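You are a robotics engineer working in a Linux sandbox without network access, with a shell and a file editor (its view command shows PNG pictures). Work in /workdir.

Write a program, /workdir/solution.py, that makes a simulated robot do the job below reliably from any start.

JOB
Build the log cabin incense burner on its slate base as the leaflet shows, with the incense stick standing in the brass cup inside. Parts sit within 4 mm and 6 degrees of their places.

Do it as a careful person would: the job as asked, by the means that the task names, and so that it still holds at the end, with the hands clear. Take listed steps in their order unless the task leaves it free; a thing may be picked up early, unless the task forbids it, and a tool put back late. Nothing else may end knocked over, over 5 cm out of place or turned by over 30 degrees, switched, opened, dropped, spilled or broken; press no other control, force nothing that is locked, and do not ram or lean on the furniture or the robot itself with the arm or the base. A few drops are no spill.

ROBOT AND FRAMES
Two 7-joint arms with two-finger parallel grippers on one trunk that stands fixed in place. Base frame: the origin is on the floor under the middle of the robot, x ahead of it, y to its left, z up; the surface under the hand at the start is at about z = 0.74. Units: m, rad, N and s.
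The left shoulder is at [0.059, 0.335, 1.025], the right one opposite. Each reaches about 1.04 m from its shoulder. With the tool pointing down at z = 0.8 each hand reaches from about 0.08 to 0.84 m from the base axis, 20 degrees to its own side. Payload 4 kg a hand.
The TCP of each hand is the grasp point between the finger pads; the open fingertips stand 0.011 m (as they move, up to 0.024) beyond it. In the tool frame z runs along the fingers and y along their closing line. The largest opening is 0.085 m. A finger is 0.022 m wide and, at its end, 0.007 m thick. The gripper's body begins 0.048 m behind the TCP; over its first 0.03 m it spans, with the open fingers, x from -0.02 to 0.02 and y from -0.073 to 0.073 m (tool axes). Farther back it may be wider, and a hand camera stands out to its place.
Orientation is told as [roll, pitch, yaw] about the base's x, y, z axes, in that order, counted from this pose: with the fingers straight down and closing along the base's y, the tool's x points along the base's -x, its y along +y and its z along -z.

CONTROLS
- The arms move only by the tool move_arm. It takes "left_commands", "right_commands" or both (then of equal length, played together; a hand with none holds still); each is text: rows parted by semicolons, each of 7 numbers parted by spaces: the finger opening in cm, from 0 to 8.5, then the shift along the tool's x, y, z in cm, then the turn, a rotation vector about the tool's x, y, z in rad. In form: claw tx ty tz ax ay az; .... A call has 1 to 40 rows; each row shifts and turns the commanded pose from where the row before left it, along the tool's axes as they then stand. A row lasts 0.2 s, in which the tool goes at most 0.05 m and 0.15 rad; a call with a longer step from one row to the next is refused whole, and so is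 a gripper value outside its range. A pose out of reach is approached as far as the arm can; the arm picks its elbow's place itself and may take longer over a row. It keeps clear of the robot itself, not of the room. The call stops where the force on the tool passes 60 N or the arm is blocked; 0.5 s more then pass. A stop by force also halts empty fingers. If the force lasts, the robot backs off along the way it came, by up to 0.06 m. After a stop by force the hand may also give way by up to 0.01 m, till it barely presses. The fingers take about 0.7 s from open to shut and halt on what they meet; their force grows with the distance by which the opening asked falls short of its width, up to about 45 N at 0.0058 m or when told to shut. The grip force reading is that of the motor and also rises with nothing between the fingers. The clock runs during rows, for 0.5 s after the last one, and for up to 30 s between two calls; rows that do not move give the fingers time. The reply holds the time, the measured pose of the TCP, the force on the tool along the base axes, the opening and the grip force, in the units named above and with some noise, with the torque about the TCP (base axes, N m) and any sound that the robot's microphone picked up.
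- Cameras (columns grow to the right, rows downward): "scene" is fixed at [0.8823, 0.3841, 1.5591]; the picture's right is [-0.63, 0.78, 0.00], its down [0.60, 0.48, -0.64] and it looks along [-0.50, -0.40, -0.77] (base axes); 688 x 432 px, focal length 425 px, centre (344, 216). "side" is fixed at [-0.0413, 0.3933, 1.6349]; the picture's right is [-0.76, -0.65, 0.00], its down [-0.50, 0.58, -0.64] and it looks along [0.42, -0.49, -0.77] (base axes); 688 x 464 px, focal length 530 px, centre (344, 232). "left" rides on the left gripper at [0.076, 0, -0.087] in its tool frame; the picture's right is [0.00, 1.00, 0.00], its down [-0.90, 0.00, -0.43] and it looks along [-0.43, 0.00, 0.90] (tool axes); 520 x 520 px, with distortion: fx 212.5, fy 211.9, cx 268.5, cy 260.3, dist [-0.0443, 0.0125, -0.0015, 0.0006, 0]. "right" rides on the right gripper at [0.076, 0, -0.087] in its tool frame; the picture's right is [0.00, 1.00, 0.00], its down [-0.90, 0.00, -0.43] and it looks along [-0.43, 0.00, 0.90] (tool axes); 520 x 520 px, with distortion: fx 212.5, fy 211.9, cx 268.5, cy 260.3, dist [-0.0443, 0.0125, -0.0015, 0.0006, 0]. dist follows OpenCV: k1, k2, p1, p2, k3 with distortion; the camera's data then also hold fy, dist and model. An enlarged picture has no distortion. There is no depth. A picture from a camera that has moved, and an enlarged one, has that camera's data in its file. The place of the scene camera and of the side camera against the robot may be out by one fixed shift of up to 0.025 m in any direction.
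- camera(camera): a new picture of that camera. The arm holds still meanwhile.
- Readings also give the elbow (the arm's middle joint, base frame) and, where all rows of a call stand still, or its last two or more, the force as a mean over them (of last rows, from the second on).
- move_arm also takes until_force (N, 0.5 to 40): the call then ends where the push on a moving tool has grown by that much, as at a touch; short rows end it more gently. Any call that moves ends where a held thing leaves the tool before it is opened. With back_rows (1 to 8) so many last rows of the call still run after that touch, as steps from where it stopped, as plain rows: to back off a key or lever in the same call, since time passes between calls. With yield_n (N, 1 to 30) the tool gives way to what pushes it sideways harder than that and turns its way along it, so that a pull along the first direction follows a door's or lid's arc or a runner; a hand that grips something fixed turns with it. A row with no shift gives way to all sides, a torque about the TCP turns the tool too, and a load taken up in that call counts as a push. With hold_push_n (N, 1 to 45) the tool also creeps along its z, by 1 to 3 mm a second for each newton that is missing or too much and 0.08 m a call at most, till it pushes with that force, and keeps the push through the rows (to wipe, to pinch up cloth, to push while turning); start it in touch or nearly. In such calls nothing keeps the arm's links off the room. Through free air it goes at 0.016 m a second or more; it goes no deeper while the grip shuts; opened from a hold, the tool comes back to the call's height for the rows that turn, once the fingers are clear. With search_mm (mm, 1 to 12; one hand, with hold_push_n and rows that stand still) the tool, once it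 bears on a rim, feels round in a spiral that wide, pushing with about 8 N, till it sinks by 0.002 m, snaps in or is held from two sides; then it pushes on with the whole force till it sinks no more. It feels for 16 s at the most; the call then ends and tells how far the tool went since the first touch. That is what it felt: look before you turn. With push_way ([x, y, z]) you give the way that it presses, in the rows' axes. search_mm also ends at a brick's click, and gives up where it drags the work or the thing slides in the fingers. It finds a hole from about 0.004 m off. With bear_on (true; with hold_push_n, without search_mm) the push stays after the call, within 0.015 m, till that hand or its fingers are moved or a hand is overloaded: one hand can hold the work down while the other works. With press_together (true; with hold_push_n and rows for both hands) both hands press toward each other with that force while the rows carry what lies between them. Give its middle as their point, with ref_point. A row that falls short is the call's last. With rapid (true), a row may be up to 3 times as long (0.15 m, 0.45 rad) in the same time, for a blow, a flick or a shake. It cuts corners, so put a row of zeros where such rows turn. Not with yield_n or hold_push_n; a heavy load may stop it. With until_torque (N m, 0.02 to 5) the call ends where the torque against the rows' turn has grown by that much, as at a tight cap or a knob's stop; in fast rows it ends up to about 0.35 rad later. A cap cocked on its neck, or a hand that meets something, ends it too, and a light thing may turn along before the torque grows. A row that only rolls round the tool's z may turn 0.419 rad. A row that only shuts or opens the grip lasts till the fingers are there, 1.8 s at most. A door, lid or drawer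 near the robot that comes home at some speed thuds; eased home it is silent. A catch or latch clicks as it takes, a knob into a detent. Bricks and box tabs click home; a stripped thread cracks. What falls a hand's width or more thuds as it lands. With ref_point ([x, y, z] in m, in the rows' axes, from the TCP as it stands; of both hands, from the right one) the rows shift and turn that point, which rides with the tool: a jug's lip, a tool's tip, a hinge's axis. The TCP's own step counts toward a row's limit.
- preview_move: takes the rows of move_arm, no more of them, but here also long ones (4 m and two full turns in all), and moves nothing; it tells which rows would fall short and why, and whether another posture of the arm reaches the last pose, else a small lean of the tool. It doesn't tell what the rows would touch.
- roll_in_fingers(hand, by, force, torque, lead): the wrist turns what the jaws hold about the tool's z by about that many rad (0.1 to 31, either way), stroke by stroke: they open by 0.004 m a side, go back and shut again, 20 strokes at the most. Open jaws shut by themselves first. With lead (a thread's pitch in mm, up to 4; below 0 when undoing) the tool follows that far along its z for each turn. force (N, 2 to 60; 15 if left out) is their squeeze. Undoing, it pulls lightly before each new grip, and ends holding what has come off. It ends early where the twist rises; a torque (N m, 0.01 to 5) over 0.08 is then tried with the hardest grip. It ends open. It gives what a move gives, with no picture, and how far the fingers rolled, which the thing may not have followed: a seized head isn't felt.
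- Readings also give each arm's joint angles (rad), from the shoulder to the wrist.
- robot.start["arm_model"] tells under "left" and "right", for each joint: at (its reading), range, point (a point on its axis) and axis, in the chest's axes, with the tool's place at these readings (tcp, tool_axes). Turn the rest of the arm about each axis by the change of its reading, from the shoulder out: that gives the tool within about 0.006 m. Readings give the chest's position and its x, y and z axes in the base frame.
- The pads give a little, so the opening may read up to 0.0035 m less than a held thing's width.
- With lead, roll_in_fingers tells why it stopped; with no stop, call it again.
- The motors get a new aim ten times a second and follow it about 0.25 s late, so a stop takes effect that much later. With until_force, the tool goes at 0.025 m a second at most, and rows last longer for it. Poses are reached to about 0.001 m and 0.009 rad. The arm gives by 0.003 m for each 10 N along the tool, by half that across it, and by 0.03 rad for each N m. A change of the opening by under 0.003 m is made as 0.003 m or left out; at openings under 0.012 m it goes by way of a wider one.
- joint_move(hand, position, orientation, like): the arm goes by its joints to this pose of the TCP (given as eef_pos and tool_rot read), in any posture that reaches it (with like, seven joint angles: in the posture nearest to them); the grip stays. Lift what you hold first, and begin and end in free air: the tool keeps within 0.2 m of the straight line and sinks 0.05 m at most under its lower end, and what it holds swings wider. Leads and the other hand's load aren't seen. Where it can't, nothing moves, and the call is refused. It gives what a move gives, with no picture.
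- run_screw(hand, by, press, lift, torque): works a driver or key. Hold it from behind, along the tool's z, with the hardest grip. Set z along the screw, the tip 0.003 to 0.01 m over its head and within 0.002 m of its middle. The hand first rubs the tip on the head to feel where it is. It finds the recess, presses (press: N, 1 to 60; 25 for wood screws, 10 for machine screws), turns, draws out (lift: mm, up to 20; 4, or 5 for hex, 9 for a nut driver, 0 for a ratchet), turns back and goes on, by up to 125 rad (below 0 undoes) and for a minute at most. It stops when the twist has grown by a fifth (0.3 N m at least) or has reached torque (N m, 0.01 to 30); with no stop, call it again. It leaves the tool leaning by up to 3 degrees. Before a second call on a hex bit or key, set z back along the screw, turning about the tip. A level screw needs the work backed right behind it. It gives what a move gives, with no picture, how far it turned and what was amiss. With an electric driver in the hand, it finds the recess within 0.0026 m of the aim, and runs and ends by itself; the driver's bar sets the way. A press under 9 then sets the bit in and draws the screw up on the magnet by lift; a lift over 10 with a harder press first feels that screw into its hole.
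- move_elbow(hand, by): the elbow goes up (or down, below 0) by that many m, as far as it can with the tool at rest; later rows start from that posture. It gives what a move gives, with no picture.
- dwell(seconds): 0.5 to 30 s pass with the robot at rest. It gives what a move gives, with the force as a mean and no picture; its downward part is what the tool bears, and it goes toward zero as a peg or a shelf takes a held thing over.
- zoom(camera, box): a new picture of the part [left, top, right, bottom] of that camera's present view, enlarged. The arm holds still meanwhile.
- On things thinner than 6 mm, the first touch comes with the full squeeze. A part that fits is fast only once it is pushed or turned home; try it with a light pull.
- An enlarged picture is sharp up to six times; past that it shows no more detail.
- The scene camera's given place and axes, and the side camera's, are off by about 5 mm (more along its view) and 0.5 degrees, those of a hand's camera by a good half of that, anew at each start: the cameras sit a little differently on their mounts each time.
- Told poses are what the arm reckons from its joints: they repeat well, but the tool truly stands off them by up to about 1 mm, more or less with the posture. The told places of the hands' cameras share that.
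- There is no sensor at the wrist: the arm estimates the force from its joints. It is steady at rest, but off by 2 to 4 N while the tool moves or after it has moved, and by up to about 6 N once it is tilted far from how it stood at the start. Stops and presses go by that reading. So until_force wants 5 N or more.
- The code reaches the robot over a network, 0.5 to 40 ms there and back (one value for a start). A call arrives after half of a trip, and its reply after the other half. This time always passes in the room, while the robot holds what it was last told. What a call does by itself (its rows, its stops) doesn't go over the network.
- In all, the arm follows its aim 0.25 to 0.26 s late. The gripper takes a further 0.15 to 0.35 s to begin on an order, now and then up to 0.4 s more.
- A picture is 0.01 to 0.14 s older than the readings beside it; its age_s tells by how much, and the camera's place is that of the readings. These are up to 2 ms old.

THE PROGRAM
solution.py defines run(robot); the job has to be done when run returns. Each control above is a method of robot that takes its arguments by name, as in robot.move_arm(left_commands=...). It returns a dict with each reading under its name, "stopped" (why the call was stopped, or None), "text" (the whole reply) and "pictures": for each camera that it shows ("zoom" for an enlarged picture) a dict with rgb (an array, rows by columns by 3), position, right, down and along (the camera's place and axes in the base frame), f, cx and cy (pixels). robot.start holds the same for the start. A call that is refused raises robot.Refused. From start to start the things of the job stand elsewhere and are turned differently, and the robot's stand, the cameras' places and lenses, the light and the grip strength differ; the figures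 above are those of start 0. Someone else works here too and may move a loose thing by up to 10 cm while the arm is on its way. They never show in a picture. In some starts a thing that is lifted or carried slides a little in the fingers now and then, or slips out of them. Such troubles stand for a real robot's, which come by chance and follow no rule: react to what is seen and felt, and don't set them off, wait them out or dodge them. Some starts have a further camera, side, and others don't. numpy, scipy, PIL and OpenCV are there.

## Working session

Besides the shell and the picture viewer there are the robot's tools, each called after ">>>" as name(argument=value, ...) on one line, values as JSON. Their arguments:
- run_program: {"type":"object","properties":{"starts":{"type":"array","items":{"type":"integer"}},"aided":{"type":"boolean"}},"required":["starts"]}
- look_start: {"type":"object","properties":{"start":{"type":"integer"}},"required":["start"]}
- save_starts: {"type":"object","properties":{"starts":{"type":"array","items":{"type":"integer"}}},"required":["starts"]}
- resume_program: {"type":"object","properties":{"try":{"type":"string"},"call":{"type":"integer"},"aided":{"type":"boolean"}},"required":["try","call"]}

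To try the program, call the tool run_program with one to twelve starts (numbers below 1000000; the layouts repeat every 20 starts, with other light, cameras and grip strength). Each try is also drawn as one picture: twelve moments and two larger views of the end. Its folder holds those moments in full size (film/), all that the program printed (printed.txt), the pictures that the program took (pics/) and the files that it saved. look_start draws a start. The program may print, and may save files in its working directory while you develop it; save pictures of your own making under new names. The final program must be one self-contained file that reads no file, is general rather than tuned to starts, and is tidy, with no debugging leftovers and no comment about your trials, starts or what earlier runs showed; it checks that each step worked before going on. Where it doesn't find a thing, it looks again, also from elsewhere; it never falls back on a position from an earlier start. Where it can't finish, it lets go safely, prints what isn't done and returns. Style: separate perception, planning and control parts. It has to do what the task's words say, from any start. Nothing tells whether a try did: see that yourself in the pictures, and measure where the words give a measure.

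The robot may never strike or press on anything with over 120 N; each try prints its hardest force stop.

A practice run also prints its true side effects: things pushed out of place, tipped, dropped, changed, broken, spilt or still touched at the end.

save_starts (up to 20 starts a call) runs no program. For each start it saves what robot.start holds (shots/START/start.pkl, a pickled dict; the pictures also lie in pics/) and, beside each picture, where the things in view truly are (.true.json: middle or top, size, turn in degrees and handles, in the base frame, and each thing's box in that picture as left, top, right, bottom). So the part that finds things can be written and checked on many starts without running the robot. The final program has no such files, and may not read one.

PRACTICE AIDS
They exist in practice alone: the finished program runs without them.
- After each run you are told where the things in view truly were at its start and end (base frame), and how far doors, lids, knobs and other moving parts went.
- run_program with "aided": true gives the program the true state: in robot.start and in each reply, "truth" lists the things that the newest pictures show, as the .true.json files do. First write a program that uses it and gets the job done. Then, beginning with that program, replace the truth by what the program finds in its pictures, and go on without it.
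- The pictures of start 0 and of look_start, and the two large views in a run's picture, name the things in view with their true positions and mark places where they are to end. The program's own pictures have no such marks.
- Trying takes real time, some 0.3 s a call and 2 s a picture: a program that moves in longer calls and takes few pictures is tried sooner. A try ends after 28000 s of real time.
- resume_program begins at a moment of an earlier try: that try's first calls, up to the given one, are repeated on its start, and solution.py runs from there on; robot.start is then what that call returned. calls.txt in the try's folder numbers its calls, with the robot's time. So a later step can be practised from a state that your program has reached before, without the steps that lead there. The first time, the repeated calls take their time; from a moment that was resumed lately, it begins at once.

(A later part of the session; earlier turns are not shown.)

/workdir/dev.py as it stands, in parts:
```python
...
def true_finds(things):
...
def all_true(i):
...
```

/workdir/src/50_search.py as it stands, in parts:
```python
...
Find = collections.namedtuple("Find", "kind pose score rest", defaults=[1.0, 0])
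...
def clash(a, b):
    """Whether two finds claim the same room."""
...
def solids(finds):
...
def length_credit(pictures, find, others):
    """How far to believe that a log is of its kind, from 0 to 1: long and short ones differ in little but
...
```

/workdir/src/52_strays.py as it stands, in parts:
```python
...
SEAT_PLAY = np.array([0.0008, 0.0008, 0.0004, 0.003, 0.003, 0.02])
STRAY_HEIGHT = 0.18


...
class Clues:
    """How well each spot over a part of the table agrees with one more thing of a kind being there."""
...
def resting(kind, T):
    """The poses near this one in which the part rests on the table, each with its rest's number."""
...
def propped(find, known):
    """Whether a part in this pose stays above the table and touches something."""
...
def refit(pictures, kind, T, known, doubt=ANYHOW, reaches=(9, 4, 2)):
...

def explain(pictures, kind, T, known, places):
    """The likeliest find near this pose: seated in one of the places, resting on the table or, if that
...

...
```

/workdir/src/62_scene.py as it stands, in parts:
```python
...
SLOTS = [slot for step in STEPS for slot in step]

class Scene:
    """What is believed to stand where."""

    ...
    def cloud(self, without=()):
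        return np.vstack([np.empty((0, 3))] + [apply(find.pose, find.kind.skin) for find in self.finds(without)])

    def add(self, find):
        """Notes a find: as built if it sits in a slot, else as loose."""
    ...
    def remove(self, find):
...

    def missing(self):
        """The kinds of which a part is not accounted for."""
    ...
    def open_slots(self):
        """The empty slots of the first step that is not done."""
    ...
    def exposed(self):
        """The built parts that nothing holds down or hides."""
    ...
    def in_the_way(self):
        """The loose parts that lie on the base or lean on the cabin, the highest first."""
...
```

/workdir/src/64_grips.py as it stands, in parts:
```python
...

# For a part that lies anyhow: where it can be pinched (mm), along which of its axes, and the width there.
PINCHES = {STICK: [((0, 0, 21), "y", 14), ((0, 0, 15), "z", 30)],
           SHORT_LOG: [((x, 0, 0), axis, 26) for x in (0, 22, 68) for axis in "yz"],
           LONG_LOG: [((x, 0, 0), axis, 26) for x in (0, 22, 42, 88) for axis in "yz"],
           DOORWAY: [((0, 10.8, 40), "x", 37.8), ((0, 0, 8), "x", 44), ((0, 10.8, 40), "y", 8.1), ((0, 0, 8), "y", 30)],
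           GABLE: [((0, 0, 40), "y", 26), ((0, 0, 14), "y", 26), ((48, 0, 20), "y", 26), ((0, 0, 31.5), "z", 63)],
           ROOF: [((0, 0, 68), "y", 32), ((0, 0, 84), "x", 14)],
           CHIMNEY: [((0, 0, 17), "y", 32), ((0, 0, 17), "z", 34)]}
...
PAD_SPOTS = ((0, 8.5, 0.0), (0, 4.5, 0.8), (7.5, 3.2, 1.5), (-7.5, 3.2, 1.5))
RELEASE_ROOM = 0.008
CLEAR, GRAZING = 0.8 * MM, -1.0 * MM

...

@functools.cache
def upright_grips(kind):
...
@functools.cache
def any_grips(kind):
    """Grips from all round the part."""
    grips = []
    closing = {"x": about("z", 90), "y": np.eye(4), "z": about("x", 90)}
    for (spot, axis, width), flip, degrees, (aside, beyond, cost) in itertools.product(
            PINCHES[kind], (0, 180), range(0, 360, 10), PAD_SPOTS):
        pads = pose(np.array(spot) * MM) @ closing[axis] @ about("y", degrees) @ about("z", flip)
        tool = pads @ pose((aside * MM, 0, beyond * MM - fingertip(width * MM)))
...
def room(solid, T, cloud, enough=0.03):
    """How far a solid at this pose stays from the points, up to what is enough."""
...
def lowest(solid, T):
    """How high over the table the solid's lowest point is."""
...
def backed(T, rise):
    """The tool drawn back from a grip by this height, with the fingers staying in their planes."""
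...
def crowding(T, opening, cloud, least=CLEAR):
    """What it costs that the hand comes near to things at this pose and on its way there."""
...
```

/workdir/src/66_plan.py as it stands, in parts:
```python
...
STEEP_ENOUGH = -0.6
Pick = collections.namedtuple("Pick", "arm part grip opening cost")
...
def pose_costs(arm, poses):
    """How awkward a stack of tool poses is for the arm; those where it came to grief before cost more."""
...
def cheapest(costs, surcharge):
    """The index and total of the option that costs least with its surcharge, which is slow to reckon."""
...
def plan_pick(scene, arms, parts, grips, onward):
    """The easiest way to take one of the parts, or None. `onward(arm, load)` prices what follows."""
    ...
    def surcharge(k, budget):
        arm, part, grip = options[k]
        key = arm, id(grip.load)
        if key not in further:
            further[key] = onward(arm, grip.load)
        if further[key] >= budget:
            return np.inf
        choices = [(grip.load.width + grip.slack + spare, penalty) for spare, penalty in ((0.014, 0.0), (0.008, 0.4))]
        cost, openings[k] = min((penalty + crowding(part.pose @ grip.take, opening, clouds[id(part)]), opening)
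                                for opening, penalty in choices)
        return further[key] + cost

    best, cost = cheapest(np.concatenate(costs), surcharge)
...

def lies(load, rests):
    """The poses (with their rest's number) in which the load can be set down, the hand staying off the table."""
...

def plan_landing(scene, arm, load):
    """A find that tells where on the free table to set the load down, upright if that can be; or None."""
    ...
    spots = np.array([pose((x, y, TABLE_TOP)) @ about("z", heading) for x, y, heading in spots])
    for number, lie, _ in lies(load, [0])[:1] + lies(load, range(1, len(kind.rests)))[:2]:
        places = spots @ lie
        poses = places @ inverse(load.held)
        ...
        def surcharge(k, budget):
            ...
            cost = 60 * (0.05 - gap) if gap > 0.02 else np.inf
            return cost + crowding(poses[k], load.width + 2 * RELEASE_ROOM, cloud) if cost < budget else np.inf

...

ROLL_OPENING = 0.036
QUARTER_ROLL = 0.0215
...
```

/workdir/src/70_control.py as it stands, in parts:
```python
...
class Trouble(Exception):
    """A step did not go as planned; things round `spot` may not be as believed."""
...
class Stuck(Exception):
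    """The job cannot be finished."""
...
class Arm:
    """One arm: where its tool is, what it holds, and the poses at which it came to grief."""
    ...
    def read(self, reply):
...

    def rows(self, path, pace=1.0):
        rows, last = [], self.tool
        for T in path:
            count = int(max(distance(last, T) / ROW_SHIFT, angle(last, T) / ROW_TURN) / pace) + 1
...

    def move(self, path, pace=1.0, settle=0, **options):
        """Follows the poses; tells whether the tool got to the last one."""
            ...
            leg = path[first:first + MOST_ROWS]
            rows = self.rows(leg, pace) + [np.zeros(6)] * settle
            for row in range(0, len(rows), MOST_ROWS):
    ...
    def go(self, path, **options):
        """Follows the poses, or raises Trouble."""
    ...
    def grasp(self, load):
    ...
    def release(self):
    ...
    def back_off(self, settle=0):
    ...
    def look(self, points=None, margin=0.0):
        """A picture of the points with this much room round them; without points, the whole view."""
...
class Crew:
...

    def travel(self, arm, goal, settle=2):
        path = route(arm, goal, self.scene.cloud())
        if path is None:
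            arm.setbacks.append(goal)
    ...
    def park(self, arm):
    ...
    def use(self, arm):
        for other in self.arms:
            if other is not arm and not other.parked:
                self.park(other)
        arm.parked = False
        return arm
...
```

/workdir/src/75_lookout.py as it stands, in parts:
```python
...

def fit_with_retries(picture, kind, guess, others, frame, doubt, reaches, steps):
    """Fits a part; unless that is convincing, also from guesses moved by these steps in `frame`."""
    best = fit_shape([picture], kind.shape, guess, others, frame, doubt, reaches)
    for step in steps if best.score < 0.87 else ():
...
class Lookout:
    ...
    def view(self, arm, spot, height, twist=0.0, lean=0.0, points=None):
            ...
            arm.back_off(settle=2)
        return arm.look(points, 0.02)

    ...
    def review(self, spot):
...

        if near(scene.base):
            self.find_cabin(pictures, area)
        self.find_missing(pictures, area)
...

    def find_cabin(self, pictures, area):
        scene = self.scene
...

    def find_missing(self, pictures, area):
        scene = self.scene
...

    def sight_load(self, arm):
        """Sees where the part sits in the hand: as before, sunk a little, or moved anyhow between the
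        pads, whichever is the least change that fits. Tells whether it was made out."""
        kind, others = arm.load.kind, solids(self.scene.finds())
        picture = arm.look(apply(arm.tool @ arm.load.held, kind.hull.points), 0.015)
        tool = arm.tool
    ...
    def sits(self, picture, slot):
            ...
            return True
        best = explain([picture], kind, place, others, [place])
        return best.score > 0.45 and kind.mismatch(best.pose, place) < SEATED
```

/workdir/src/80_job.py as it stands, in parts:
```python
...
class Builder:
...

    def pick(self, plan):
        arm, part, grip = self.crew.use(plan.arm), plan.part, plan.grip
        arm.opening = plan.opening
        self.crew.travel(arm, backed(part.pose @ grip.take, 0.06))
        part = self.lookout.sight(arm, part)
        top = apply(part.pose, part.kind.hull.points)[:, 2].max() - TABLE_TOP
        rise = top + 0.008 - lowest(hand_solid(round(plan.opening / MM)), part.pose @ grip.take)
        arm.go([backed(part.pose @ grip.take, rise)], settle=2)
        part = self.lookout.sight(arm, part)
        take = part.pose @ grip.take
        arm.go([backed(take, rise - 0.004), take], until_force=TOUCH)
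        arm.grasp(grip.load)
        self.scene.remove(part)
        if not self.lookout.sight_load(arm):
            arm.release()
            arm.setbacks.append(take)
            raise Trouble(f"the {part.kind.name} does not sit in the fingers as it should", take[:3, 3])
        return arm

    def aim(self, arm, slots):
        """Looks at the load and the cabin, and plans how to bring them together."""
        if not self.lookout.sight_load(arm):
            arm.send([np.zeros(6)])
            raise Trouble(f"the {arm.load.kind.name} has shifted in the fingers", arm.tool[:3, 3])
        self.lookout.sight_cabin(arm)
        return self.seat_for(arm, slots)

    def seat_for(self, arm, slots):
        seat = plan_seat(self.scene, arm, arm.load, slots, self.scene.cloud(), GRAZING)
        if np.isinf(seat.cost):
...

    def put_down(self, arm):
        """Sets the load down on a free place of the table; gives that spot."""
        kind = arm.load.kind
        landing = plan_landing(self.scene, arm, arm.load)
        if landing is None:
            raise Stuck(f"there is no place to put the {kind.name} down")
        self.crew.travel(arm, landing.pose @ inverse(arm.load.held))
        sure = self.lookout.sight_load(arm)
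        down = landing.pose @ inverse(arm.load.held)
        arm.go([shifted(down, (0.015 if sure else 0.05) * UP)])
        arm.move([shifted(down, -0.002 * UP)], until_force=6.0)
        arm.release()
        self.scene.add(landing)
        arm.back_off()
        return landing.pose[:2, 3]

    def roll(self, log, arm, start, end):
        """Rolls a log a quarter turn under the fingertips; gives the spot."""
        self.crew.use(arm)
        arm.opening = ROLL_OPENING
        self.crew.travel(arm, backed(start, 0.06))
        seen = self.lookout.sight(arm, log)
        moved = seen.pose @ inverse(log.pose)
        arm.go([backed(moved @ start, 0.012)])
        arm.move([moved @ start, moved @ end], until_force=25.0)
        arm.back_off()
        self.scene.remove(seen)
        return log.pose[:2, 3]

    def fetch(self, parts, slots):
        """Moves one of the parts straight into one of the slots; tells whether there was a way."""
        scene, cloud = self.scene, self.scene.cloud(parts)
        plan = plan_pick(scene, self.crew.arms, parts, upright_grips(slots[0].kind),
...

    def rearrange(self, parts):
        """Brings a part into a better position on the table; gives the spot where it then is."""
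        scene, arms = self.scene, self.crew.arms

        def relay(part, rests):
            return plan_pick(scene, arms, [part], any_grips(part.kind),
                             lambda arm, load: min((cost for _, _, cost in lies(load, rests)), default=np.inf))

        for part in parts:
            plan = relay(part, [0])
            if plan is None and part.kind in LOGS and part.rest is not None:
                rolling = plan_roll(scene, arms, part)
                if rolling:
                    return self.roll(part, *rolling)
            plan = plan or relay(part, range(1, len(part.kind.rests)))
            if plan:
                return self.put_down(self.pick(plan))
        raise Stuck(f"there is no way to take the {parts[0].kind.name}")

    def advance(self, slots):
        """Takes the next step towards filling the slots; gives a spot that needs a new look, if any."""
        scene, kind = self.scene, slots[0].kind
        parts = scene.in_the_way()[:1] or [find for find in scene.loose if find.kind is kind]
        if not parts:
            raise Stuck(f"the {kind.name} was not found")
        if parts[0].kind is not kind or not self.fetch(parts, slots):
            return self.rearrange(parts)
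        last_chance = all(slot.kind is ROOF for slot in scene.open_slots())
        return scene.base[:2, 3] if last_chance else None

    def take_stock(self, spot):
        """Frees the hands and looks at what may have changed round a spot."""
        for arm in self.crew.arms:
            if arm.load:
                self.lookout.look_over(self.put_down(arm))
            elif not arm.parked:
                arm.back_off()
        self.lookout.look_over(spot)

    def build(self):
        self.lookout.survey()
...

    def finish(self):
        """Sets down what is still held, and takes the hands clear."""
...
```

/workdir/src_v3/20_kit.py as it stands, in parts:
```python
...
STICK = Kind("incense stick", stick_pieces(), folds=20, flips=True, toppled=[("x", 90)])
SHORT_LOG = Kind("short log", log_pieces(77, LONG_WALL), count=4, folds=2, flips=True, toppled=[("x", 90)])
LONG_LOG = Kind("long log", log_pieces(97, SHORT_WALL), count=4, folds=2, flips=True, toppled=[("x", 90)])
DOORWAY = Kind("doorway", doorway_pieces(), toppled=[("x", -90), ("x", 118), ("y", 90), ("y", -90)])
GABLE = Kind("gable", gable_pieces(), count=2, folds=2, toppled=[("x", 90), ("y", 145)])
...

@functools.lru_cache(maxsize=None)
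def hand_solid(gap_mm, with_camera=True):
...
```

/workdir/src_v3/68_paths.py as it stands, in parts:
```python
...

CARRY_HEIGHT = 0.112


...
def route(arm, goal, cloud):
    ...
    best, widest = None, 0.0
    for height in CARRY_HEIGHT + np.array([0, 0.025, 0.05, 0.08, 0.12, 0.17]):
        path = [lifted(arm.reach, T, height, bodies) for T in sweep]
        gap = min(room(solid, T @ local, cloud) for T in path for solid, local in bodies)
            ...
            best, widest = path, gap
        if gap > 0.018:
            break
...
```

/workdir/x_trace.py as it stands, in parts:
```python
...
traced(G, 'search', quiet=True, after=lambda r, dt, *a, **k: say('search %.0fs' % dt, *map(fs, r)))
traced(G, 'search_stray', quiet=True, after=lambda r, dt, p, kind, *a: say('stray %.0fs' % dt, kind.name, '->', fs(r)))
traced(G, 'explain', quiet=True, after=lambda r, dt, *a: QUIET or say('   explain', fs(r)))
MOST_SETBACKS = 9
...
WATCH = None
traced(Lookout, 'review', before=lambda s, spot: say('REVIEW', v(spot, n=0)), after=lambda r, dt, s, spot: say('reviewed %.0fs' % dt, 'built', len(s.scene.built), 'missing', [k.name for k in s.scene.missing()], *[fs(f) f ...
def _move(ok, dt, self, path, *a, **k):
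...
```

View /tmp/m.png

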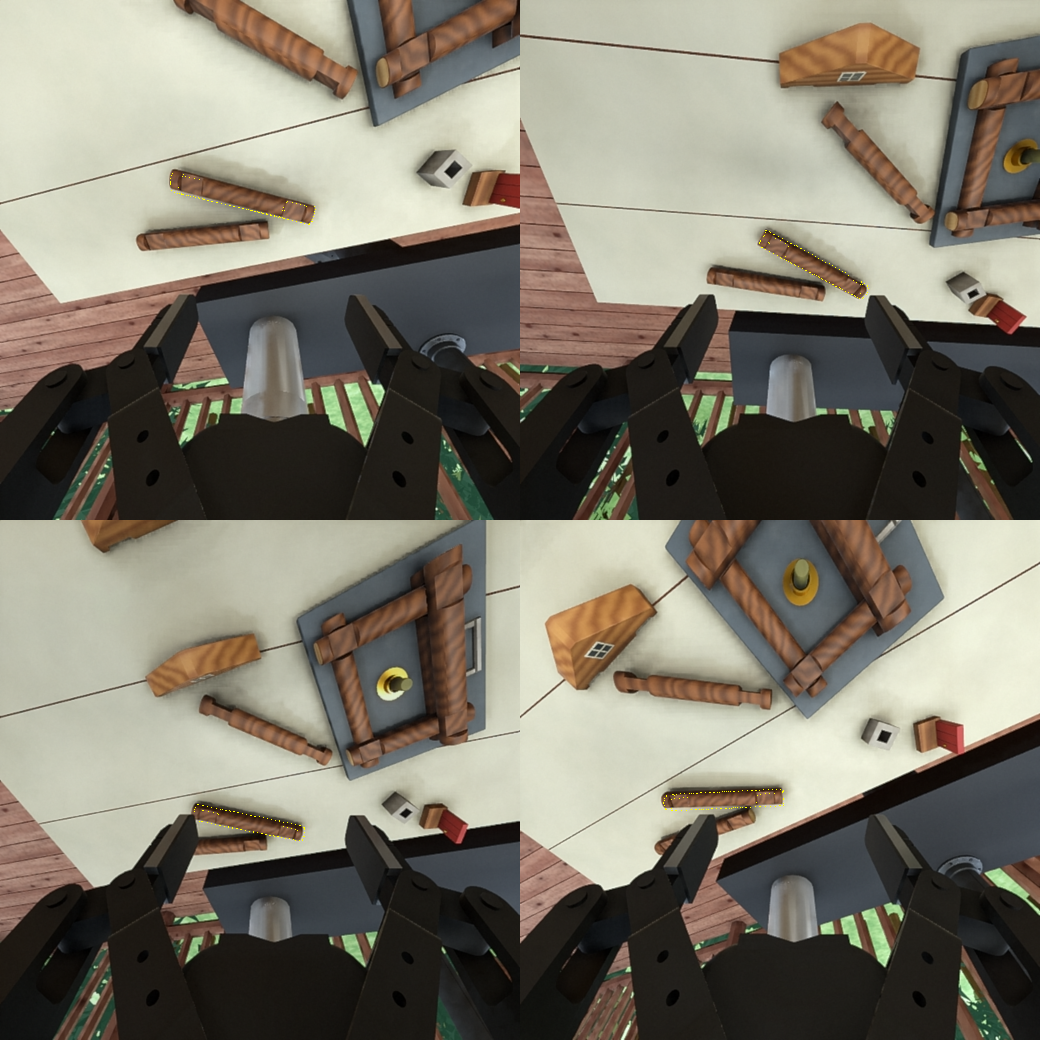

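```bash
cd /workdir && python3 - <<'EOF'
from sub import sub
# --- kit
sub('20_kit.py','''SHORT_LOG = Kind("short log", log_pieces(77, LONG_WALL), count=4, folds=2, flips=True, toppled=[("x", 90)])
LONG_LOG = Kind("long log", log_pieces(97, SHORT_WALL), count=4, folds=2, flips=True, toppled=[("x", 90)])
''','''SHORT_LOG = Kind("short log", log_pieces(77, LONG_WALL), count=4, folds=2, flips=True, toppled=[("x", 90), ("x", 45)])
LONG_LOG = Kind("long log", log_pieces(97, SHORT_WALL), count=4, folds=2, flips=True, toppled=[("x", 90), ("x", 45)])
''')
s=open('src/20_kit.py').read()
s+='''

Hand = collections.namedtuple("Hand", "solid skin")


@functools.cache
def hand_kind(gap_mm):
    """A hand as a thing that is in the other hand's way."""
    return Hand(hand_solid(gap_mm), hand_solid(gap_mm).skin(0.008))
'''
s=s.replace('@functools.lru_cache(maxsize=None)','@functools.cache')
open('src/20_kit.py','w').write(s)

# --- strays
s=open('src/52_strays.py').read()
a=s.index('def explain(')
s=s[:a]+'''def rolls(kind, T):
    """The pose and, for a log, those that look much the same."""
    return [T @ about("x", degrees) for degrees in ((0, 45, 90, -45) if kind in LOGS else (0,))]


def explain(pictures, kind, guesses, known, places):
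    """The likeliest find near one of these poses: seated in one of the places, resting on the table or, if
    that fits clearly better, propped up anyhow. Its score is zero if none of these can be."""
    finds, levels = [], []
    for T in (rolled for guess in guesses for rolled in rolls(kind, guess)):
        free = refit(pictures, kind, T, known, reaches=(6, 3, 1.5))
        askew = Find(kind, free.pose, free.score - 0.05 - 0.6 / np.sqrt(free.seen + 1), None)
        finds += [askew] if propped(askew, known) else []
        for number, level in resting(kind, T):
            if all(kind.mismatch(level, other) > 0.004 for other in levels):
                levels.append(level)
                fit = refit(pictures, kind, level, known, ON_TABLE, (8, 3, 1.5))
                finds.append(Find(kind, fit.pose, fit.score, number))
    finds = [find for find in finds if not any(clash(find, other) for other in known)]
    finds += [Find(kind, place, refit(pictures, kind, place, known, SEAT_PLAY, (2.5, 1.2)).score, None)
              for place in places if any(kind.mismatch(place, guess) < 0.025 for guess in guesses)]
    finds = [find._replace(score=find.score * length_credit(pictures, find, known)) for find in finds]
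    return max(finds, key=lambda find: find.score, default=Find(kind, guesses[0], 0.0))


def search_stray(pictures, kind, known, area):
    """Rough finds of one more part of this kind, however it lies; the best come first."""
    clues = Clues(pictures, kind, known, area)
    fits = [refit(pictures, kind, T, known) for rest in kind.rests for tilt in (0.0, 0.9)
            for T in clues.guesses(rest, tilt, 4)]
    finds = [Find(kind, fit.pose, fit.score * length_credit(pictures, Find(kind, fit.pose), known), None) for fit in fits]
    return sorted(finds, key=lambda find: -find.score)


def unmoved(pictures, find, others):
    """Whether most pictures that show a thing's place show it there; one that is hidden passes."""
    fits = [refit([picture], find.kind, find.pose, others, VIEW_PLAY, (3, 1.5)) for picture in pictures]
    seen = sum(fit.seen for fit in fits)
    return seen < 10 or sum(fit.score * fit.seen for fit in fits) / seen > 0.72
'''
s=s.replace('''STRAY_HEIGHT = 0.18
''','''VIEW_PLAY = np.array([0.0015, 0.0015, 0.0004, 0.003, 0.003, 0.01])
STRAY_HEIGHT = 0.18
''')
open('src/52_strays.py','w').write(s)

# --- scene
sub('62_scene.py','''        return np.vstack([np.empty((0, 3))] + [apply(find.pose, find.kind.skin) for find in self.finds(without)])
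''','''        return cloud_of(self.finds(without))
''')
sub('62_scene.py','''class Scene:
''','''def cloud_of(finds):
    return np.vstack([np.empty((0, 3))] + [apply(find.pose, find.kind.skin) for find in finds])


class Scene:
''')

# --- grips
sub('64_grips.py','''# For a part that lies anyhow: where it can be pinched (mm), along which of its axes, and the width there.
PINCHES = {STICK: [((0, 0, 21), "y", 14), ((0, 0, 15), "z", 30)],
           SHORT_LOG: [((x, 0, 0), axis, 26) for x in (0, 22, 68) for axis in "yz"],
           LONG_LOG: [((x, 0, 0), axis, 26) for x in (0, 22, 42, 88) for axis in "yz"],
''','''# For a part that lies anyhow: where it can be pinched (mm), along which of its axes, and the width there.
CLOSING = {"x": about("z", 90), "y": np.eye(4), "z": about("x", 90), "y+z": about("x", 45), "y-z": about("x", -45)}
LOG_FLATS = (("y", 26), ("z", 26), ("y+z", 27.6), ("y-z", 27.6))
PINCHES = {STICK: [((0, 0, 21), "y", 14), ((0, 0, 15), "z", 30)],
           SHORT_LOG: [((x, 0, 0), *flats) for x in (0, 22, 68) for flats in LOG_FLATS],
           LONG_LOG: [((x, 0, 0), *flats) for x in (0, 22, 42, 88) for flats in LOG_FLATS],
''')
sub('64_grips.py','''           GABLE: [((0, 0, 40), "y", 26), ((0, 0, 14), "y", 26), ((48, 0, 20), "y", 26), ((0, 0, 31.5), "z", 63)],
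''','''           GABLE: [((x, 0, z), "y", 26) for x, z in ((0, 40), (0, 14), (32, 26), (48, 20))] + [((0, 0, 31.5), "z", 63)],
''')
sub('64_grips.py','''def any_grips(kind):
    """Grips from all round the part."""
    grips = []
    closing = {"x": about("z", 90), "y": np.eye(4), "z": about("x", 90)}
    for (spot, axis, width), flip, degrees, (aside, beyond, cost) in itertools.product(
            PINCHES[kind], (0, 180), range(0, 360, 10), PAD_SPOTS):
        pads = pose(np.array(spot) * MM) @ closing[axis] @''','''def any_grips(kind, step=10, pad_spots=PAD_SPOTS):
    """Grips from all round the part, so many degrees apart."""
    grips = []
    for (spot, axis, width), flip, degrees, (aside, beyond, cost) in itertools.product(
            PINCHES[kind], (0, 180), range(0, 360, step), pad_spots):
        pads = pose(np.array(spot) * MM) @ CLOSING[axis] @''')
sub('64_grips.py','''RELEASE_ROOM = 0.008
''','''GRASP_ROOM, RELEASE_ROOM = 0.014, 0.008
''')

# --- plan
sub('66_plan.py','''        if further[key] >= budget:
            return np.inf
        choices = [(grip.load.width + grip.slack + spare, penalty) for spare, penalty in ((0.014, 0.0), (0.008, 0.4))]
        cost, openings[k] = min((penalty + crowding(part.pose @ grip.take, opening, clouds[id(part)]), opening)
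                                for opening, penalty in choices)
        return further[key] + cost
''','''        return further[key] + cost
''')
sub('66_plan.py','''        key = arm, id(grip.load)
        if key not in further:
''','''        key, shut = (arm, id(grip.load)), grip.load.width + grip.slack
        if further.get(key, 0) >= budget:
            return np.inf
        cost, openings[k] = min((penalty + crowding(part.pose @ grip.take, opening, clouds[id(part)]), opening)
                                for opening, penalty in ((shut + GRASP_ROOM, 0.0), (shut + RELEASE_ROOM, 0.4)))
        if cost >= budget:
            return np.inf
        if key not in further:
''')
s=open('src/66_plan.py').read()
a=s.index('def lies('); b=s.index('def plan_landing(')
s=s[:a]+'''def lies(load, rests, drop=0.0):
    """The poses in which the load can be let go, the hand staying off the table, from a height of `drop`
    at most; each with its rest's number and a cost, the best first."""
    options = [(number, load.kind.rests[number] @ S) for number in rests for S in load.kind.symmetries]
    poses = pose(TABLE_TOP * UP) @ np.array([lie for _, lie in options]) @ inverse(load.held)
    heights = np.maximum(2 * MM - lowest(hand_solid(round((load.width + RELEASE_ROOM) / MM)), poses), 0)
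    costs = 4 * (1 + poses[:, 2, 2]) + 300 * heights
    return [(options[k][0], shifted(options[k][1], heights[k] * UP), costs[k]) for k in np.argsort(costs)
            if poses[k, 2, 2] < STEEP_ENOUGH and heights[k] <= drop]


def lie_cost(load, rests):
    return min((cost for _, _, cost in lies(load, rests)), default=np.inf)


'''+s[b:]
s=s.replace('''    for number, lie, _ in lies(load, [0])[:1] + lies(load, range(1, len(kind.rests)))[:2]:
''','''    rests = range(len(kind.rests))
    for number, lie, _ in lies(load, rests[:1], 0.002)[:1] + lies(load, rests[1:])[:2] + lies(load, rests, 0.025)[:2]:
''')
s=s.replace("crowding(poses[k], load.width + 2 * RELEASE_ROOM, cloud) if","crowding(poses[k], load.width + GRASP_ROOM, cloud, GRAZING) if")
a=s.index('ROLL_OPENING =')
s=s[:a]+'''MEETINGS = np.array([pose((x, y, TABLE_TOP + z)) @ about("z", heading) for x, y, z, heading in itertools.product(
    (0.38, 0.46, 0.54, 0.62), (0, 0.1, -0.1, 0.2, -0.2), (0.15, 0.2), (0, 25, -25, 50, -50))])
Handover = collections.namedtuple("Handover", "grip pose cost")


def giving_grips(kind):
    return any_grips(kind, 15, PAD_SPOTS[:2])


@functools.cache
def taking_grips(kind):
    """The grips with which the part can be set down upright."""
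    grips = [grip._replace(cost=grip.cost + lie_cost(grip.load, [0])) for grip in any_grips(kind, 15, PAD_SPOTS[:1])]
    return [grip for grip in grips if np.isfinite(grip.cost)]


def plan_handover(giver, taker, load, cloud):
    """The grip with which the other hand takes the load over, and the load's pose then; infinite cost if none."""
    kind, holding, grips = load.kind, inverse(load.held), taking_grips(load.kind)
    takes = np.array([grip.take for grip in grips])
    downs = unit(takes[:, :3, 2] + holding[:3, 2])
    spans = takes[:, :3, 3] - holding[:3, 3] - taker.reach.hand * (takes[:, :3, 2] - holding[:3, 2])
    spans -= downs * (spans * downs).sum(1, keepdims=True)
    possible = (downs @ holding[:3, 2] > -STEEP_ENOUGH) & (np.linalg.norm(spans, axis=1) > 0.28)
    chosen = {}

    def surcharge(k, budget):
        across = taker.sign * unit(spans[k])
        places = MEETINGS @ pose(rotation=np.array([np.cross(downs[k], across), across, -downs[k]]))
        places = places @ pose(-kind.solid.middle)
        costs = pose_costs(giver, places @ holding) + pose_costs(taker, places @ takes[k])
        costs += 10 * (MEETINGS[:, 2, 3] - MEETINGS[0, 2, 3])
        hands = [(holding, load.width + RELEASE_ROOM), (takes[k], grips[k].load.width + GRASP_ROOM)]
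        for (tool, opening), (other, gap) in itertools.permutations(hands):
            obstacle = Find(hand_kind(round(gap / MM)), places[0] @ other)
            if costs.min() >= budget or np.isinf(crowding(places[0] @ tool, opening, cloud_of([obstacle]), 6 * MM)):
                return np.inf
        bodies = [(kind.hull, np.eye(4))] + [(hand_solid(round(opening / MM)), tool) for tool, opening in hands]

        def nearness(j, _):
            gap = min(room(solid, places[j] @ local, cloud, 0.1) for solid, local in bodies)
            return 20 * (0.1 - gap) if gap > 0.03 else np.inf

        best, cost = cheapest(costs, nearness)
        chosen[k] = places[best or 0]
        return cost

    best, cost = cheapest(np.where(possible, [grip.cost for grip in grips], np.inf), surcharge)
    return Handover(grips[best or 0], chosen.get(best), cost)
'''
open('src/66_plan.py','w').write(s)

# --- paths
sub('68_paths.py','''CARRY_HEIGHT = 0.112
''','''EMPTY_HEIGHTS = (0.112, 0.137, 0.162, 0.192, 0.232, 0.282)
LOADED_HEIGHTS = (0.052, 0.07, 0.09, *EMPTY_HEIGHTS)
''')
sub('68_paths.py','''    for height in CARRY_HEIGHT + np.array([0, 0.025, 0.05, 0.08, 0.12, 0.17]):
''','''    for height in LOADED_HEIGHTS if arm.load else EMPTY_HEIGHTS:
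''')
sub('68_paths.py','if gap > 0.018:','if gap > 0.02:')

# --- control
sub('70_control.py','''    def rows(self, path, pace=1.0):
        rows, last = [], self.tool
''','''    def finds(self):
        """The hand and its load as things that stand in the room."""
        load = [Find(self.load.kind, self.tool @ self.load.held)] if self.load else []
        return [Find(hand_kind(round(self.gap / MM)), self.tool), *load]

    def rows(self, path):
        rows, last, pace = [], self.tool, 0.5 if self.load else 1.0
''')
sub('70_control.py','def move(self, path, pace=1.0, settle=0, **options):','def move(self, path, settle=0, **options):')
sub('70_control.py','self.rows(leg, pace)','self.rows(leg)')
sub('70_control.py','''    def travel(self, arm, goal, settle=2):
        path = route(arm, goal, self.scene.cloud())
''','''    def other(self, arm):
        return self.arms[arm is self.arms[0]]

    def travel(self, arm, goal, settle=2):
        path = route(arm, goal, cloud_of(self.scene.finds() + self.other(arm).finds()))
''')
sub('70_control.py','''        for other in self.arms:
            if other is not arm and not other.parked:
                self.park(other)
''','''        other = self.other(arm)
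        if not other.parked and not other.load:
            self.park(other)
''')

# --- lookout
s=open('src/75_lookout.py').read()
a=s.index('        if near(scene.base):\n            self.find_cabin'); b=s.index('    def find_cabin')
s=s[:a]+'''        doubted = []
        if near(scene.base):
            self.find_cabin(pictures, area)
            for slot in scene.exposed():
                scene.built.remove(slot)
                doubted.append(Find(slot.kind, scene.base @ slot.place, rest=None))
        doubted += [find for find in scene.loose if find.kind in PARTS and near(find.pose)]
        for find in doubted:
            scene.remove(find)
        believed, moved = scene.finds() + doubted, []
        for find in doubted:
            if unmoved(pictures, find, [other for other in believed if other is not find]):
                scene.add(find)
            else:
                moved.append(find)
        for kind in scene.missing():
            while kind in scene.missing():
                guesses = search_stray(pictures, kind, scene.finds(), area)
                if not guesses or guesses[0].score < DOUBTFUL or not self.inspect(guesses[0], LIKELY):
                    break
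        for find in moved:
            if find.kind in scene.missing() and not any(clash(find, other) for other in scene.finds()):
                self.inspect(find, 0.4)

'''+s[b:]
a=s.index('    def find_missing'); b=s.index('    def sight_load')
s=s[:a]+'''    def inspect(self, guess, least):
        """Looks for a part from close by and from three sides, and notes it if it shows this well."""
        scene, kind = self.scene, guess.kind
        spot = apply(guess.pose, kind.solid.middle)[:2]
        arm, corners = self.crew.arm_for(spot), apply(guess.pose, kind.hull.points)
        bearing = np.arctan2(*(spot - arm.reach.shoulder[:2])[::-1])
        twist = wrap(2 * (bearing - np.arctan2(guess.pose[1, 0], guess.pose[0, 0]))) / 2 if kind in LOGS else 0.0
        ahead, aside = turn((bearing - twist) * UP)[:2, :2].T
        pictures = [self.view(arm, spot + 0.04 * ahead + shift * aside, CLOSE_HEIGHT, twist, points=corners)
                    for shift in (0.15, 0.0, -0.15)]
        area = spot + np.array([[-1], [1]]) * (kind.solid.radius + 0.04)
        guesses = [guess, *search_stray(pictures, kind, scene.finds(), area)[:3]]
        find = explain(pictures, kind, [guess.pose for guess in guesses], scene.finds(), scene.places(kind))
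        if find.score > least:
            scene.add(find)
        return find.score > least

    def sight(self, arm, part, others):
        """A part as the arm's camera sees it now; None if it does not lie about as believed."""
        kind = part.kind
        picture = arm.look(apply(part.pose, kind.hull.points), 0.02)
        frame = pose(apply(part.pose, kind.solid.middle))
        axis = part.pose[:3, 0]
        steps = [np.r_[shift * axis, roll * axis] for shift, roll in LOG_SLIPS] if kind in LOGS else ()
        fit = fit_with_retries(picture, kind, part.pose, solids(others), frame,
                               ASKEW if part.rest is None else ON_TABLE, (7, 3, 1.2), steps)
        seen = part._replace(pose=fit.pose)
        same = angle(fit.pose, part.pose) < 0.5 and length_credit([picture], seen, others)
        return seen if same and fit.score > min(0.6, 0.75 * part.score) else None

'''+s[b:]
s=s.replace('''        kind, others = arm.load.kind, solids(self.scene.finds())
''','''        kind, others = arm.load.kind, solids(self.scene.finds() + self.crew.other(arm).finds()[:1])
''')
s=s.replace("best = explain([picture], kind, place, others, [place])","best = explain([picture], kind, [place], others, [place])")
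s=s.replace('''

def fit_with_retries''','''LOG_SLIPS = [(0.015, 0), (-0.015, 0), (0, np.pi / 4), (0, -np.pi / 4), (0, np.pi / 2)]


def fit_with_retries''',1)
s=s.replace("return arm.look(points, 0.02)","return arm.look(points, 0.025)")
open('src/75_lookout.py','w').write(s)

# --- job
s=open('src/80_job.py').read()
a=s.index('    def pick('); b=s.index('    def aim(')
s=s[:a]+'''    def pick(self, plan):
        """Takes a part, looking at it twice on the way down; gives the arm."""
        scene, arm, part, grip = self.scene, self.crew.use(plan.arm), plan.part, plan.grip
        arm.opening = plan.opening
        self.crew.travel(arm, backed(part.pose @ grip.take, 0.06))
        others = scene.finds([part]) + self.crew.other(arm).finds()[:1]

        def sight(believed):
            seen = self.lookout.sight(arm, believed, others)
            if seen is None:
                scene.remove(plan.part)
                raise Trouble(f"the {believed.kind.name} is not where it was", believed.pose[:3, 3])
            return seen

        part = sight(part)
        top = apply(part.pose, part.kind.hull.points)[:, 2].max() - TABLE_TOP
        rise = top + 0.008 - lowest(hand_solid(round(plan.opening / MM)), part.pose @ grip.take)
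        arm.go([backed(part.pose @ grip.take, rise)], settle=2)
        take = sight(part).pose @ grip.take
        scene.remove(plan.part)
        arm.go([backed(take, rise - 0.004), take], until_force=TOUCH)
        arm.grasp(grip.load)
        if not self.lookout.sight_load(arm):
            arm.release()
            arm.setbacks.append(take)
            raise Trouble(f"the {part.kind.name} does not sit in the fingers as it should", take[:3, 3])
        return arm

'''+s[b:]
a=s.index('    def put_down('); b=s.index('    def fetch(')
s=s[:a]+'''    def put_down(self, arm):
        """Sets the load down on a free place of the table; gives how it should lie there."""
        kind = self.crew.use(arm).load.kind
        landing = plan_landing(self.scene, arm, arm.load)
        if landing is None:
            raise Stuck(f"there is no place to put the {kind.name} down")
        self.crew.travel(arm, landing.pose @ inverse(arm.load.held))
        sure = self.lookout.sight_load(arm)
        down = landing.pose @ inverse(arm.load.held)
        arm.go([shifted(down, (0.012 if sure else 0.04) * UP)])
        arm.move([shifted(down, -0.002 * UP)], until_force=6.0)
        arm.release()
        arm.back_off()
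        return landing

    def hand_over(self, giver):
        """Lets the other hand take the load from its top; gives the arm that holds it then."""
        taker, kind = self.crew.other(giver), giver.load.kind
        plan = plan_handover(giver, taker, giver.load, self.scene.cloud())
        if np.isinf(plan.cost):
            return giver
        self.crew.travel(giver, plan.pose @ inverse(giver.load.held), settle=0)
        giver.go([plan.pose @ inverse(giver.load.held)], settle=2)
        if not self.lookout.sight_load(giver):
            return giver
        part = Find(kind, giver.tool @ giver.load.held, rest=None)
        self.pick(Pick(taker, part, plan.grip, plan.grip.load.width + GRASP_ROOM, plan.cost))
        giver.release()
        giver.back_off()
        return taker

'''+s[b:]
a=s.index('    def rearrange('); b=s.index('    def finish(')
s=s[:a]+'''    def rearrange(self, parts):
        """Sets one of the parts upright on a free place or, failing that, in another way than it lies."""
        scene, arms = self.scene, self.crew.arms
        kind, cloud = parts[0].kind, scene.cloud(parts)

        def in_one_go(arm, load):
            return lie_cost(load, [0])

        def by_both_hands(arm, load):
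            return plan_handover(arm, self.crew.other(arm), load, cloud).cost

        def anyhow(arm, load):
            return lie_cost(load, range(1, len(kind.rests)))

        for way, grips in ((in_one_go, any_grips), (by_both_hands, giving_grips), (anyhow, any_grips)):
            plan = plan_pick(scene, arms, parts, grips(kind), way)
            if plan:
                arm = self.pick(plan)
                landing = self.put_down(self.hand_over(arm) if way is by_both_hands else arm)
                if not self.lookout.inspect(landing, LIKELY):
                    raise Trouble(f"the {kind.name} does not lie where it was put", landing.pose[:3, 3])
                return
        raise Stuck(f"there is no way to take the {kind.name}")

    def advance(self, slots):
        """Takes the next step towards filling the slots; gives a spot that needs a new look, if any."""
        scene, kind = self.scene, slots[0].kind
        if not scene.loose_of(kind):
            self.lookout.look_over()
        parts = scene.in_the_way()[:1] or scene.loose_of(kind)
        if not parts:
            raise Stuck(f"the {kind.name} was not found")
        if parts[0].kind is not kind or not self.fetch(parts, slots):
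            return self.rearrange(parts)
        last_chance = all(slot.kind is ROOF for slot in scene.open_slots())
        return scene.base[:2, 3] if last_chance else None

    def take_stock(self, spot):
        """Frees the hands and looks at what may have changed round a spot."""
        for arm in sorted(self.crew.arms, key=lambda arm: arm.load is not None):
            if arm.load:
                self.lookout.inspect(self.put_down(arm), LIKELY)
            elif not arm.parked:
                arm.back_off()
        self.lookout.look_over(spot)

    def build(self):
        self.lookout.survey()
        self.lookout.look_over()
        spot = None
        for _ in range(len(SLOTS) + MOST_SETBACKS):
            try:
                if spot is not None:
                    self.take_stock(spot)
                slots = self.scene.open_slots()
                if not slots:
                    return
                spot = self.advance(slots)
            except Trouble as trouble:
                print(f"{trouble}; looking again")
                spot = trouble.spot
        raise Stuck("too much has gone wrong")

'''+s[b:]
open('src/80_job.py','w').write(s)
sub('62_scene.py','''    def missing(self):''','''    def loose_of(self, kind):
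        return [find for find in self.loose if find.kind is kind]

    def missing(self):''')

# --- trace overlay
s=open('x_trace.py').read()
s=s.replace('''traced(G, 'search_stray', quiet=True, after=lambda r, dt, p, kind, *a: say('stray %.0fs' % dt, kind.name, '->', fs(r)))''','''traced(G, 'search_stray', quiet=True, after=lambda r, dt, p, kind, *a: say('   stray %.0fs' % dt, kind.name, '->', fs(r[0] if r else None)))
def _unmoved(r, dt, p, find, others): r or say('   MOVED', fs(find))
traced(G, 'unmoved', quiet=True, after=_unmoved)
def nearest(kind, T):
    c = apply(T, kind.solid.middle); ts = [t for t in LOG.truth or [] if t['name'].split()[-1] == kind.name.split()[-1]]
    t = min(ts, key=lambda t: np.linalg.norm(np.array(t['centre']) - c), default=None)
    return t and '%s %s y%s t%s' % (t['name'].split()[0], v(t['centre'], n=0), t.get('yaw'), t.get('tilt'))
traced(Lookout, 'inspect', after=lambda r, dt, s, g, least: say('INSPECT %.0fs' % dt, r, fs(LAST[0]), 'TRUE', nearest(g.kind, LAST[0].pose)))
LAST = [None]
traced(Builder, 'hand_over', before=lambda s, g: say('HANDOVER from', g.side), after=lambda r, dt, s, g: say('handed to', r.side, v(r.tool[:3, 3], n=0), v(r.tool[:3, 2], 1, 2)))''')
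s=s.replace('''after=lambda r, dt, *a: QUIET or say('   explain', fs(r)))''','''after=lambda r, dt, *a: (LAST.__setitem__(0, r), QUIET or say('   explain', fs(r))))''')
s=''.join(l for l in s.splitlines(True) if 'plan_roll' not in l)
s=s.replace(", 'TRUE', *truths(spot)))","))")
open('x_trace.py','w').write(s)
EOF
cat mock_events.py; cat > t35.py <<'EOF'
from dev import *
class R: start=pickle.load(open('shots/6/start.pkl','rb'))
arms=[Arm(R,'right'),Arm(R,'left')]; sc=Scene(); T=true_finds(all_true(6)); sc.base=[t for t in T if t.kind is BASE][0].pose; sc.loose=[t for t in T if t.kind in(ROOF,LEAFLET)]; sc.table=np.array([[.22,-.6],[.93,.69]])
for kind,rest in ((SHORT_LOG,1),(SHORT_LOG,2),(LONG_LOG,1),(LONG_LOG,2),(GABLE,1),(GABLE,2),(DOORWAY,1),(DOORWAY,2),(DOORWAY,3),(CHIMNEY,1),(STICK,1),(ROOF,1)):
  for x,y,yaw in((.4,.3,20),(.35,-.4,100)):
    part=Find(kind,pose((x,y,.74))@about('z',yaw)@kind.rests[rest],1,rest); cloud=sc.cloud(); t=time.time()
    p=plan_pick(sc,arms,[part],any_grips(kind),lambda a,l:lie_cost(l,[0])); msg='one go %.1f'%p.cost if p else ''
    if not p:
        p=plan_pick(sc,arms,[part],giving_grips(kind),lambda a,l:plan_handover(a,arms[a is arms[0]],l,cloud).cost)
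        if p:
            h=plan_handover(p.arm,arms[p.arm is arms[0]],p.grip.load,cloud); A=h.pose@inverse(p.grip.load.held); B=h.pose@h.grip.take
            msg='handover %.1f %s giver at %s z%s taker at %s z%s meet %s'%(p.cost,p.arm.side,np.round(inverse(p.grip.load.held)[:3,3]*1000),np.round(A[:3,2],2),np.round(h.grip.take[:3,3]*1000),np.round(B[:3,2],2),np.round(h.pose[:3,3],2))
    print(kind.name,rest,'%.0fs'%(time.time()-t),msg,flush=True)
EOF
export OMP_NUM_THREADS=1; timeout 550 python3 t35.py
```

```text
def drop(n, rows, spin=(0,0,0), shift=(0,0,0), stay=False):
    """At grasp n, after so many rows, the part falls, turned by spin (in its own frame) and moved by shift."""
    def hook(s, side):
        h=s.held[side]
        if h and s.grasps==n and s.since==rows:
            th=h[0]; s.held[side]=None; s.a[side].gap-=0.006; c=th[0].solid.middle
            th[1]=shifted(th[1]@pose(c)@pose(rotation=turn(np.radians(spin)))@pose(-c),np.array(shift)*MM)
            if not stay: s.settle(th)
            return True
    return hook
def slide(n, rows, step):
    def hook(s, side):
        h=s.held[side]
        if h and s.grasps==n and s.since==rows: h[1]=pose((0,0,.012))@nudged(np.eye(4),np.array(step,float))@pose((0,0,-.012))@h[1]
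    return hook
def many(*hooks): return lambda s,side: any([h(s,side) for h in hooks])
short log 1 68s handover 2.6 left giver at [ 26. -14.   0.] z[ 0.06 -0.7  -0.71] taker at [-22.   0. -15.] z[-0.06  0.7  -0.71] meet [ 0.38 -0.1   0.89]
short log 1 42s handover 2.8 right giver at [26. 14. -0.] z[ 0.06  0.7  -0.71] taker at [-22.   0. -15.] z[-0.06 -0.7  -0.71] meet [0.38 0.   0.89]
short log 2 13s handover 3.0 left giver at [ 26. -10. -10.] z[-0.31 -0.33 -0.89] taker at [-26.   0. -14.] z[ 0.31  0.33 -0.89] meet [0.46 0.2  0.89]
short log 2 18s handover 3.3 right giver at [ 26. -10.  10.] z[-0.31  0.33 -0.89] taker at [-26.   0.  14.] z[ 0.31 -0.33 -0.89] meet [ 0.54 -0.1   0.94]
long log 1 47s handover 2.6 left giver at [ -4. -14.   0.] z[ 0.06 -0.7  -0.71] taker at [42.  0. 15.] z[-0.06  0.7  -0.71] meet [0.38 0.   0.89]
long log 1 28s handover 2.7 right giver at [ 46. -14.   0.] z[ 0.06  0.7  -0.71] taker at [ 0. -0. 15.] z[-0.06 -0.7  -0.71] meet [0.38 0.1  0.89]
long log 2 12s handover 2.9 left giver at [46. 10. 10.] z[-0.31 -0.33 -0.89] taker at [-4.  0. 14.] z[ 0.31  0.33 -0.89] meet [0.46 0.2  0.89]
long log 2 15s handover 3.2 right giver at [ 46. -10.  10.] z[-0.31  0.33 -0.89] taker at [-4.  0. 14.] z[ 0.31 -0.33 -0.89] meet [ 0.46 -0.1   0.94]
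gable 1 23s handover 2.9 left giver at [ 2.  9. 32.] z[ 0.05 -0.73 -0.68] taker at [-36.   0.  40.] z[-0.05  0.73 -0.68] meet [0.37 0.02 0.92]
gable 1 15s handover 3.0 right giver at [ 2. -9. 32.] z[ 0.05  0.73 -0.68] taker at [-36.   0.  40.] z[-0.05 -0.73 -0.68] meet [ 0.37 -0.02  0.87]
gable 2 9s handover 3.2 left giver at [61.  0. 13.] z[ 0.   -0.79 -0.61] taker at [ 4.  0. 54.] z[ 0.    0.79 -0.61] meet [0.54 0.23 0.93]
gable 2 16s handover 3.8 right giver at [46.  0. 22.] z[ 0.    0.79 -0.61] taker at [-0.  0. 55.] z[ 0.   -0.79 -0.61] meet [0.54 0.18 0.92]
doorway 1 1s one go 4.9
doorway 1 4s handover 2.2 right giver at [ -0. -12.   5.] z[ 0.    0.79 -0.61] taker at [-0. 11. 54.] z[-0.   -0.79 -0.61] meet [0.54 0.08 0.92]
doorway 2 1s handover 1.7 left giver at [ 0. 12.  5.] z[-0.01 -0.79 -0.61] taker at [-4. 11. 55.] z[ 0.01  0.79 -0.61] meet [0.45 0.22 0.87]
doorway 2 1s handover 1.8 right giver at [ 0. 24. 36.] z[-0.    0.79 -0.61] taker at [-0. 11. 56.] z[ 0.   -0.79 -0.61] meet [0.38 0.08 0.92]
doorway 3 0s one go 3.3
doorway 3 0s one go 4.0
chimney 1 1s one go 3.5
chimney 1 38s handover 3.0 right giver at [ 0. 14. 17.] z[ 0.    0.79 -0.61] taker at [-0. -4. 31.] z[ 0.   -0.79 -0.61] meet [ 0.54 -0.01  0.93]
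incense stick 1 1s one go 5.0
incense stick 1 30s 
roof 1 3s 
roof 1 0s 
```

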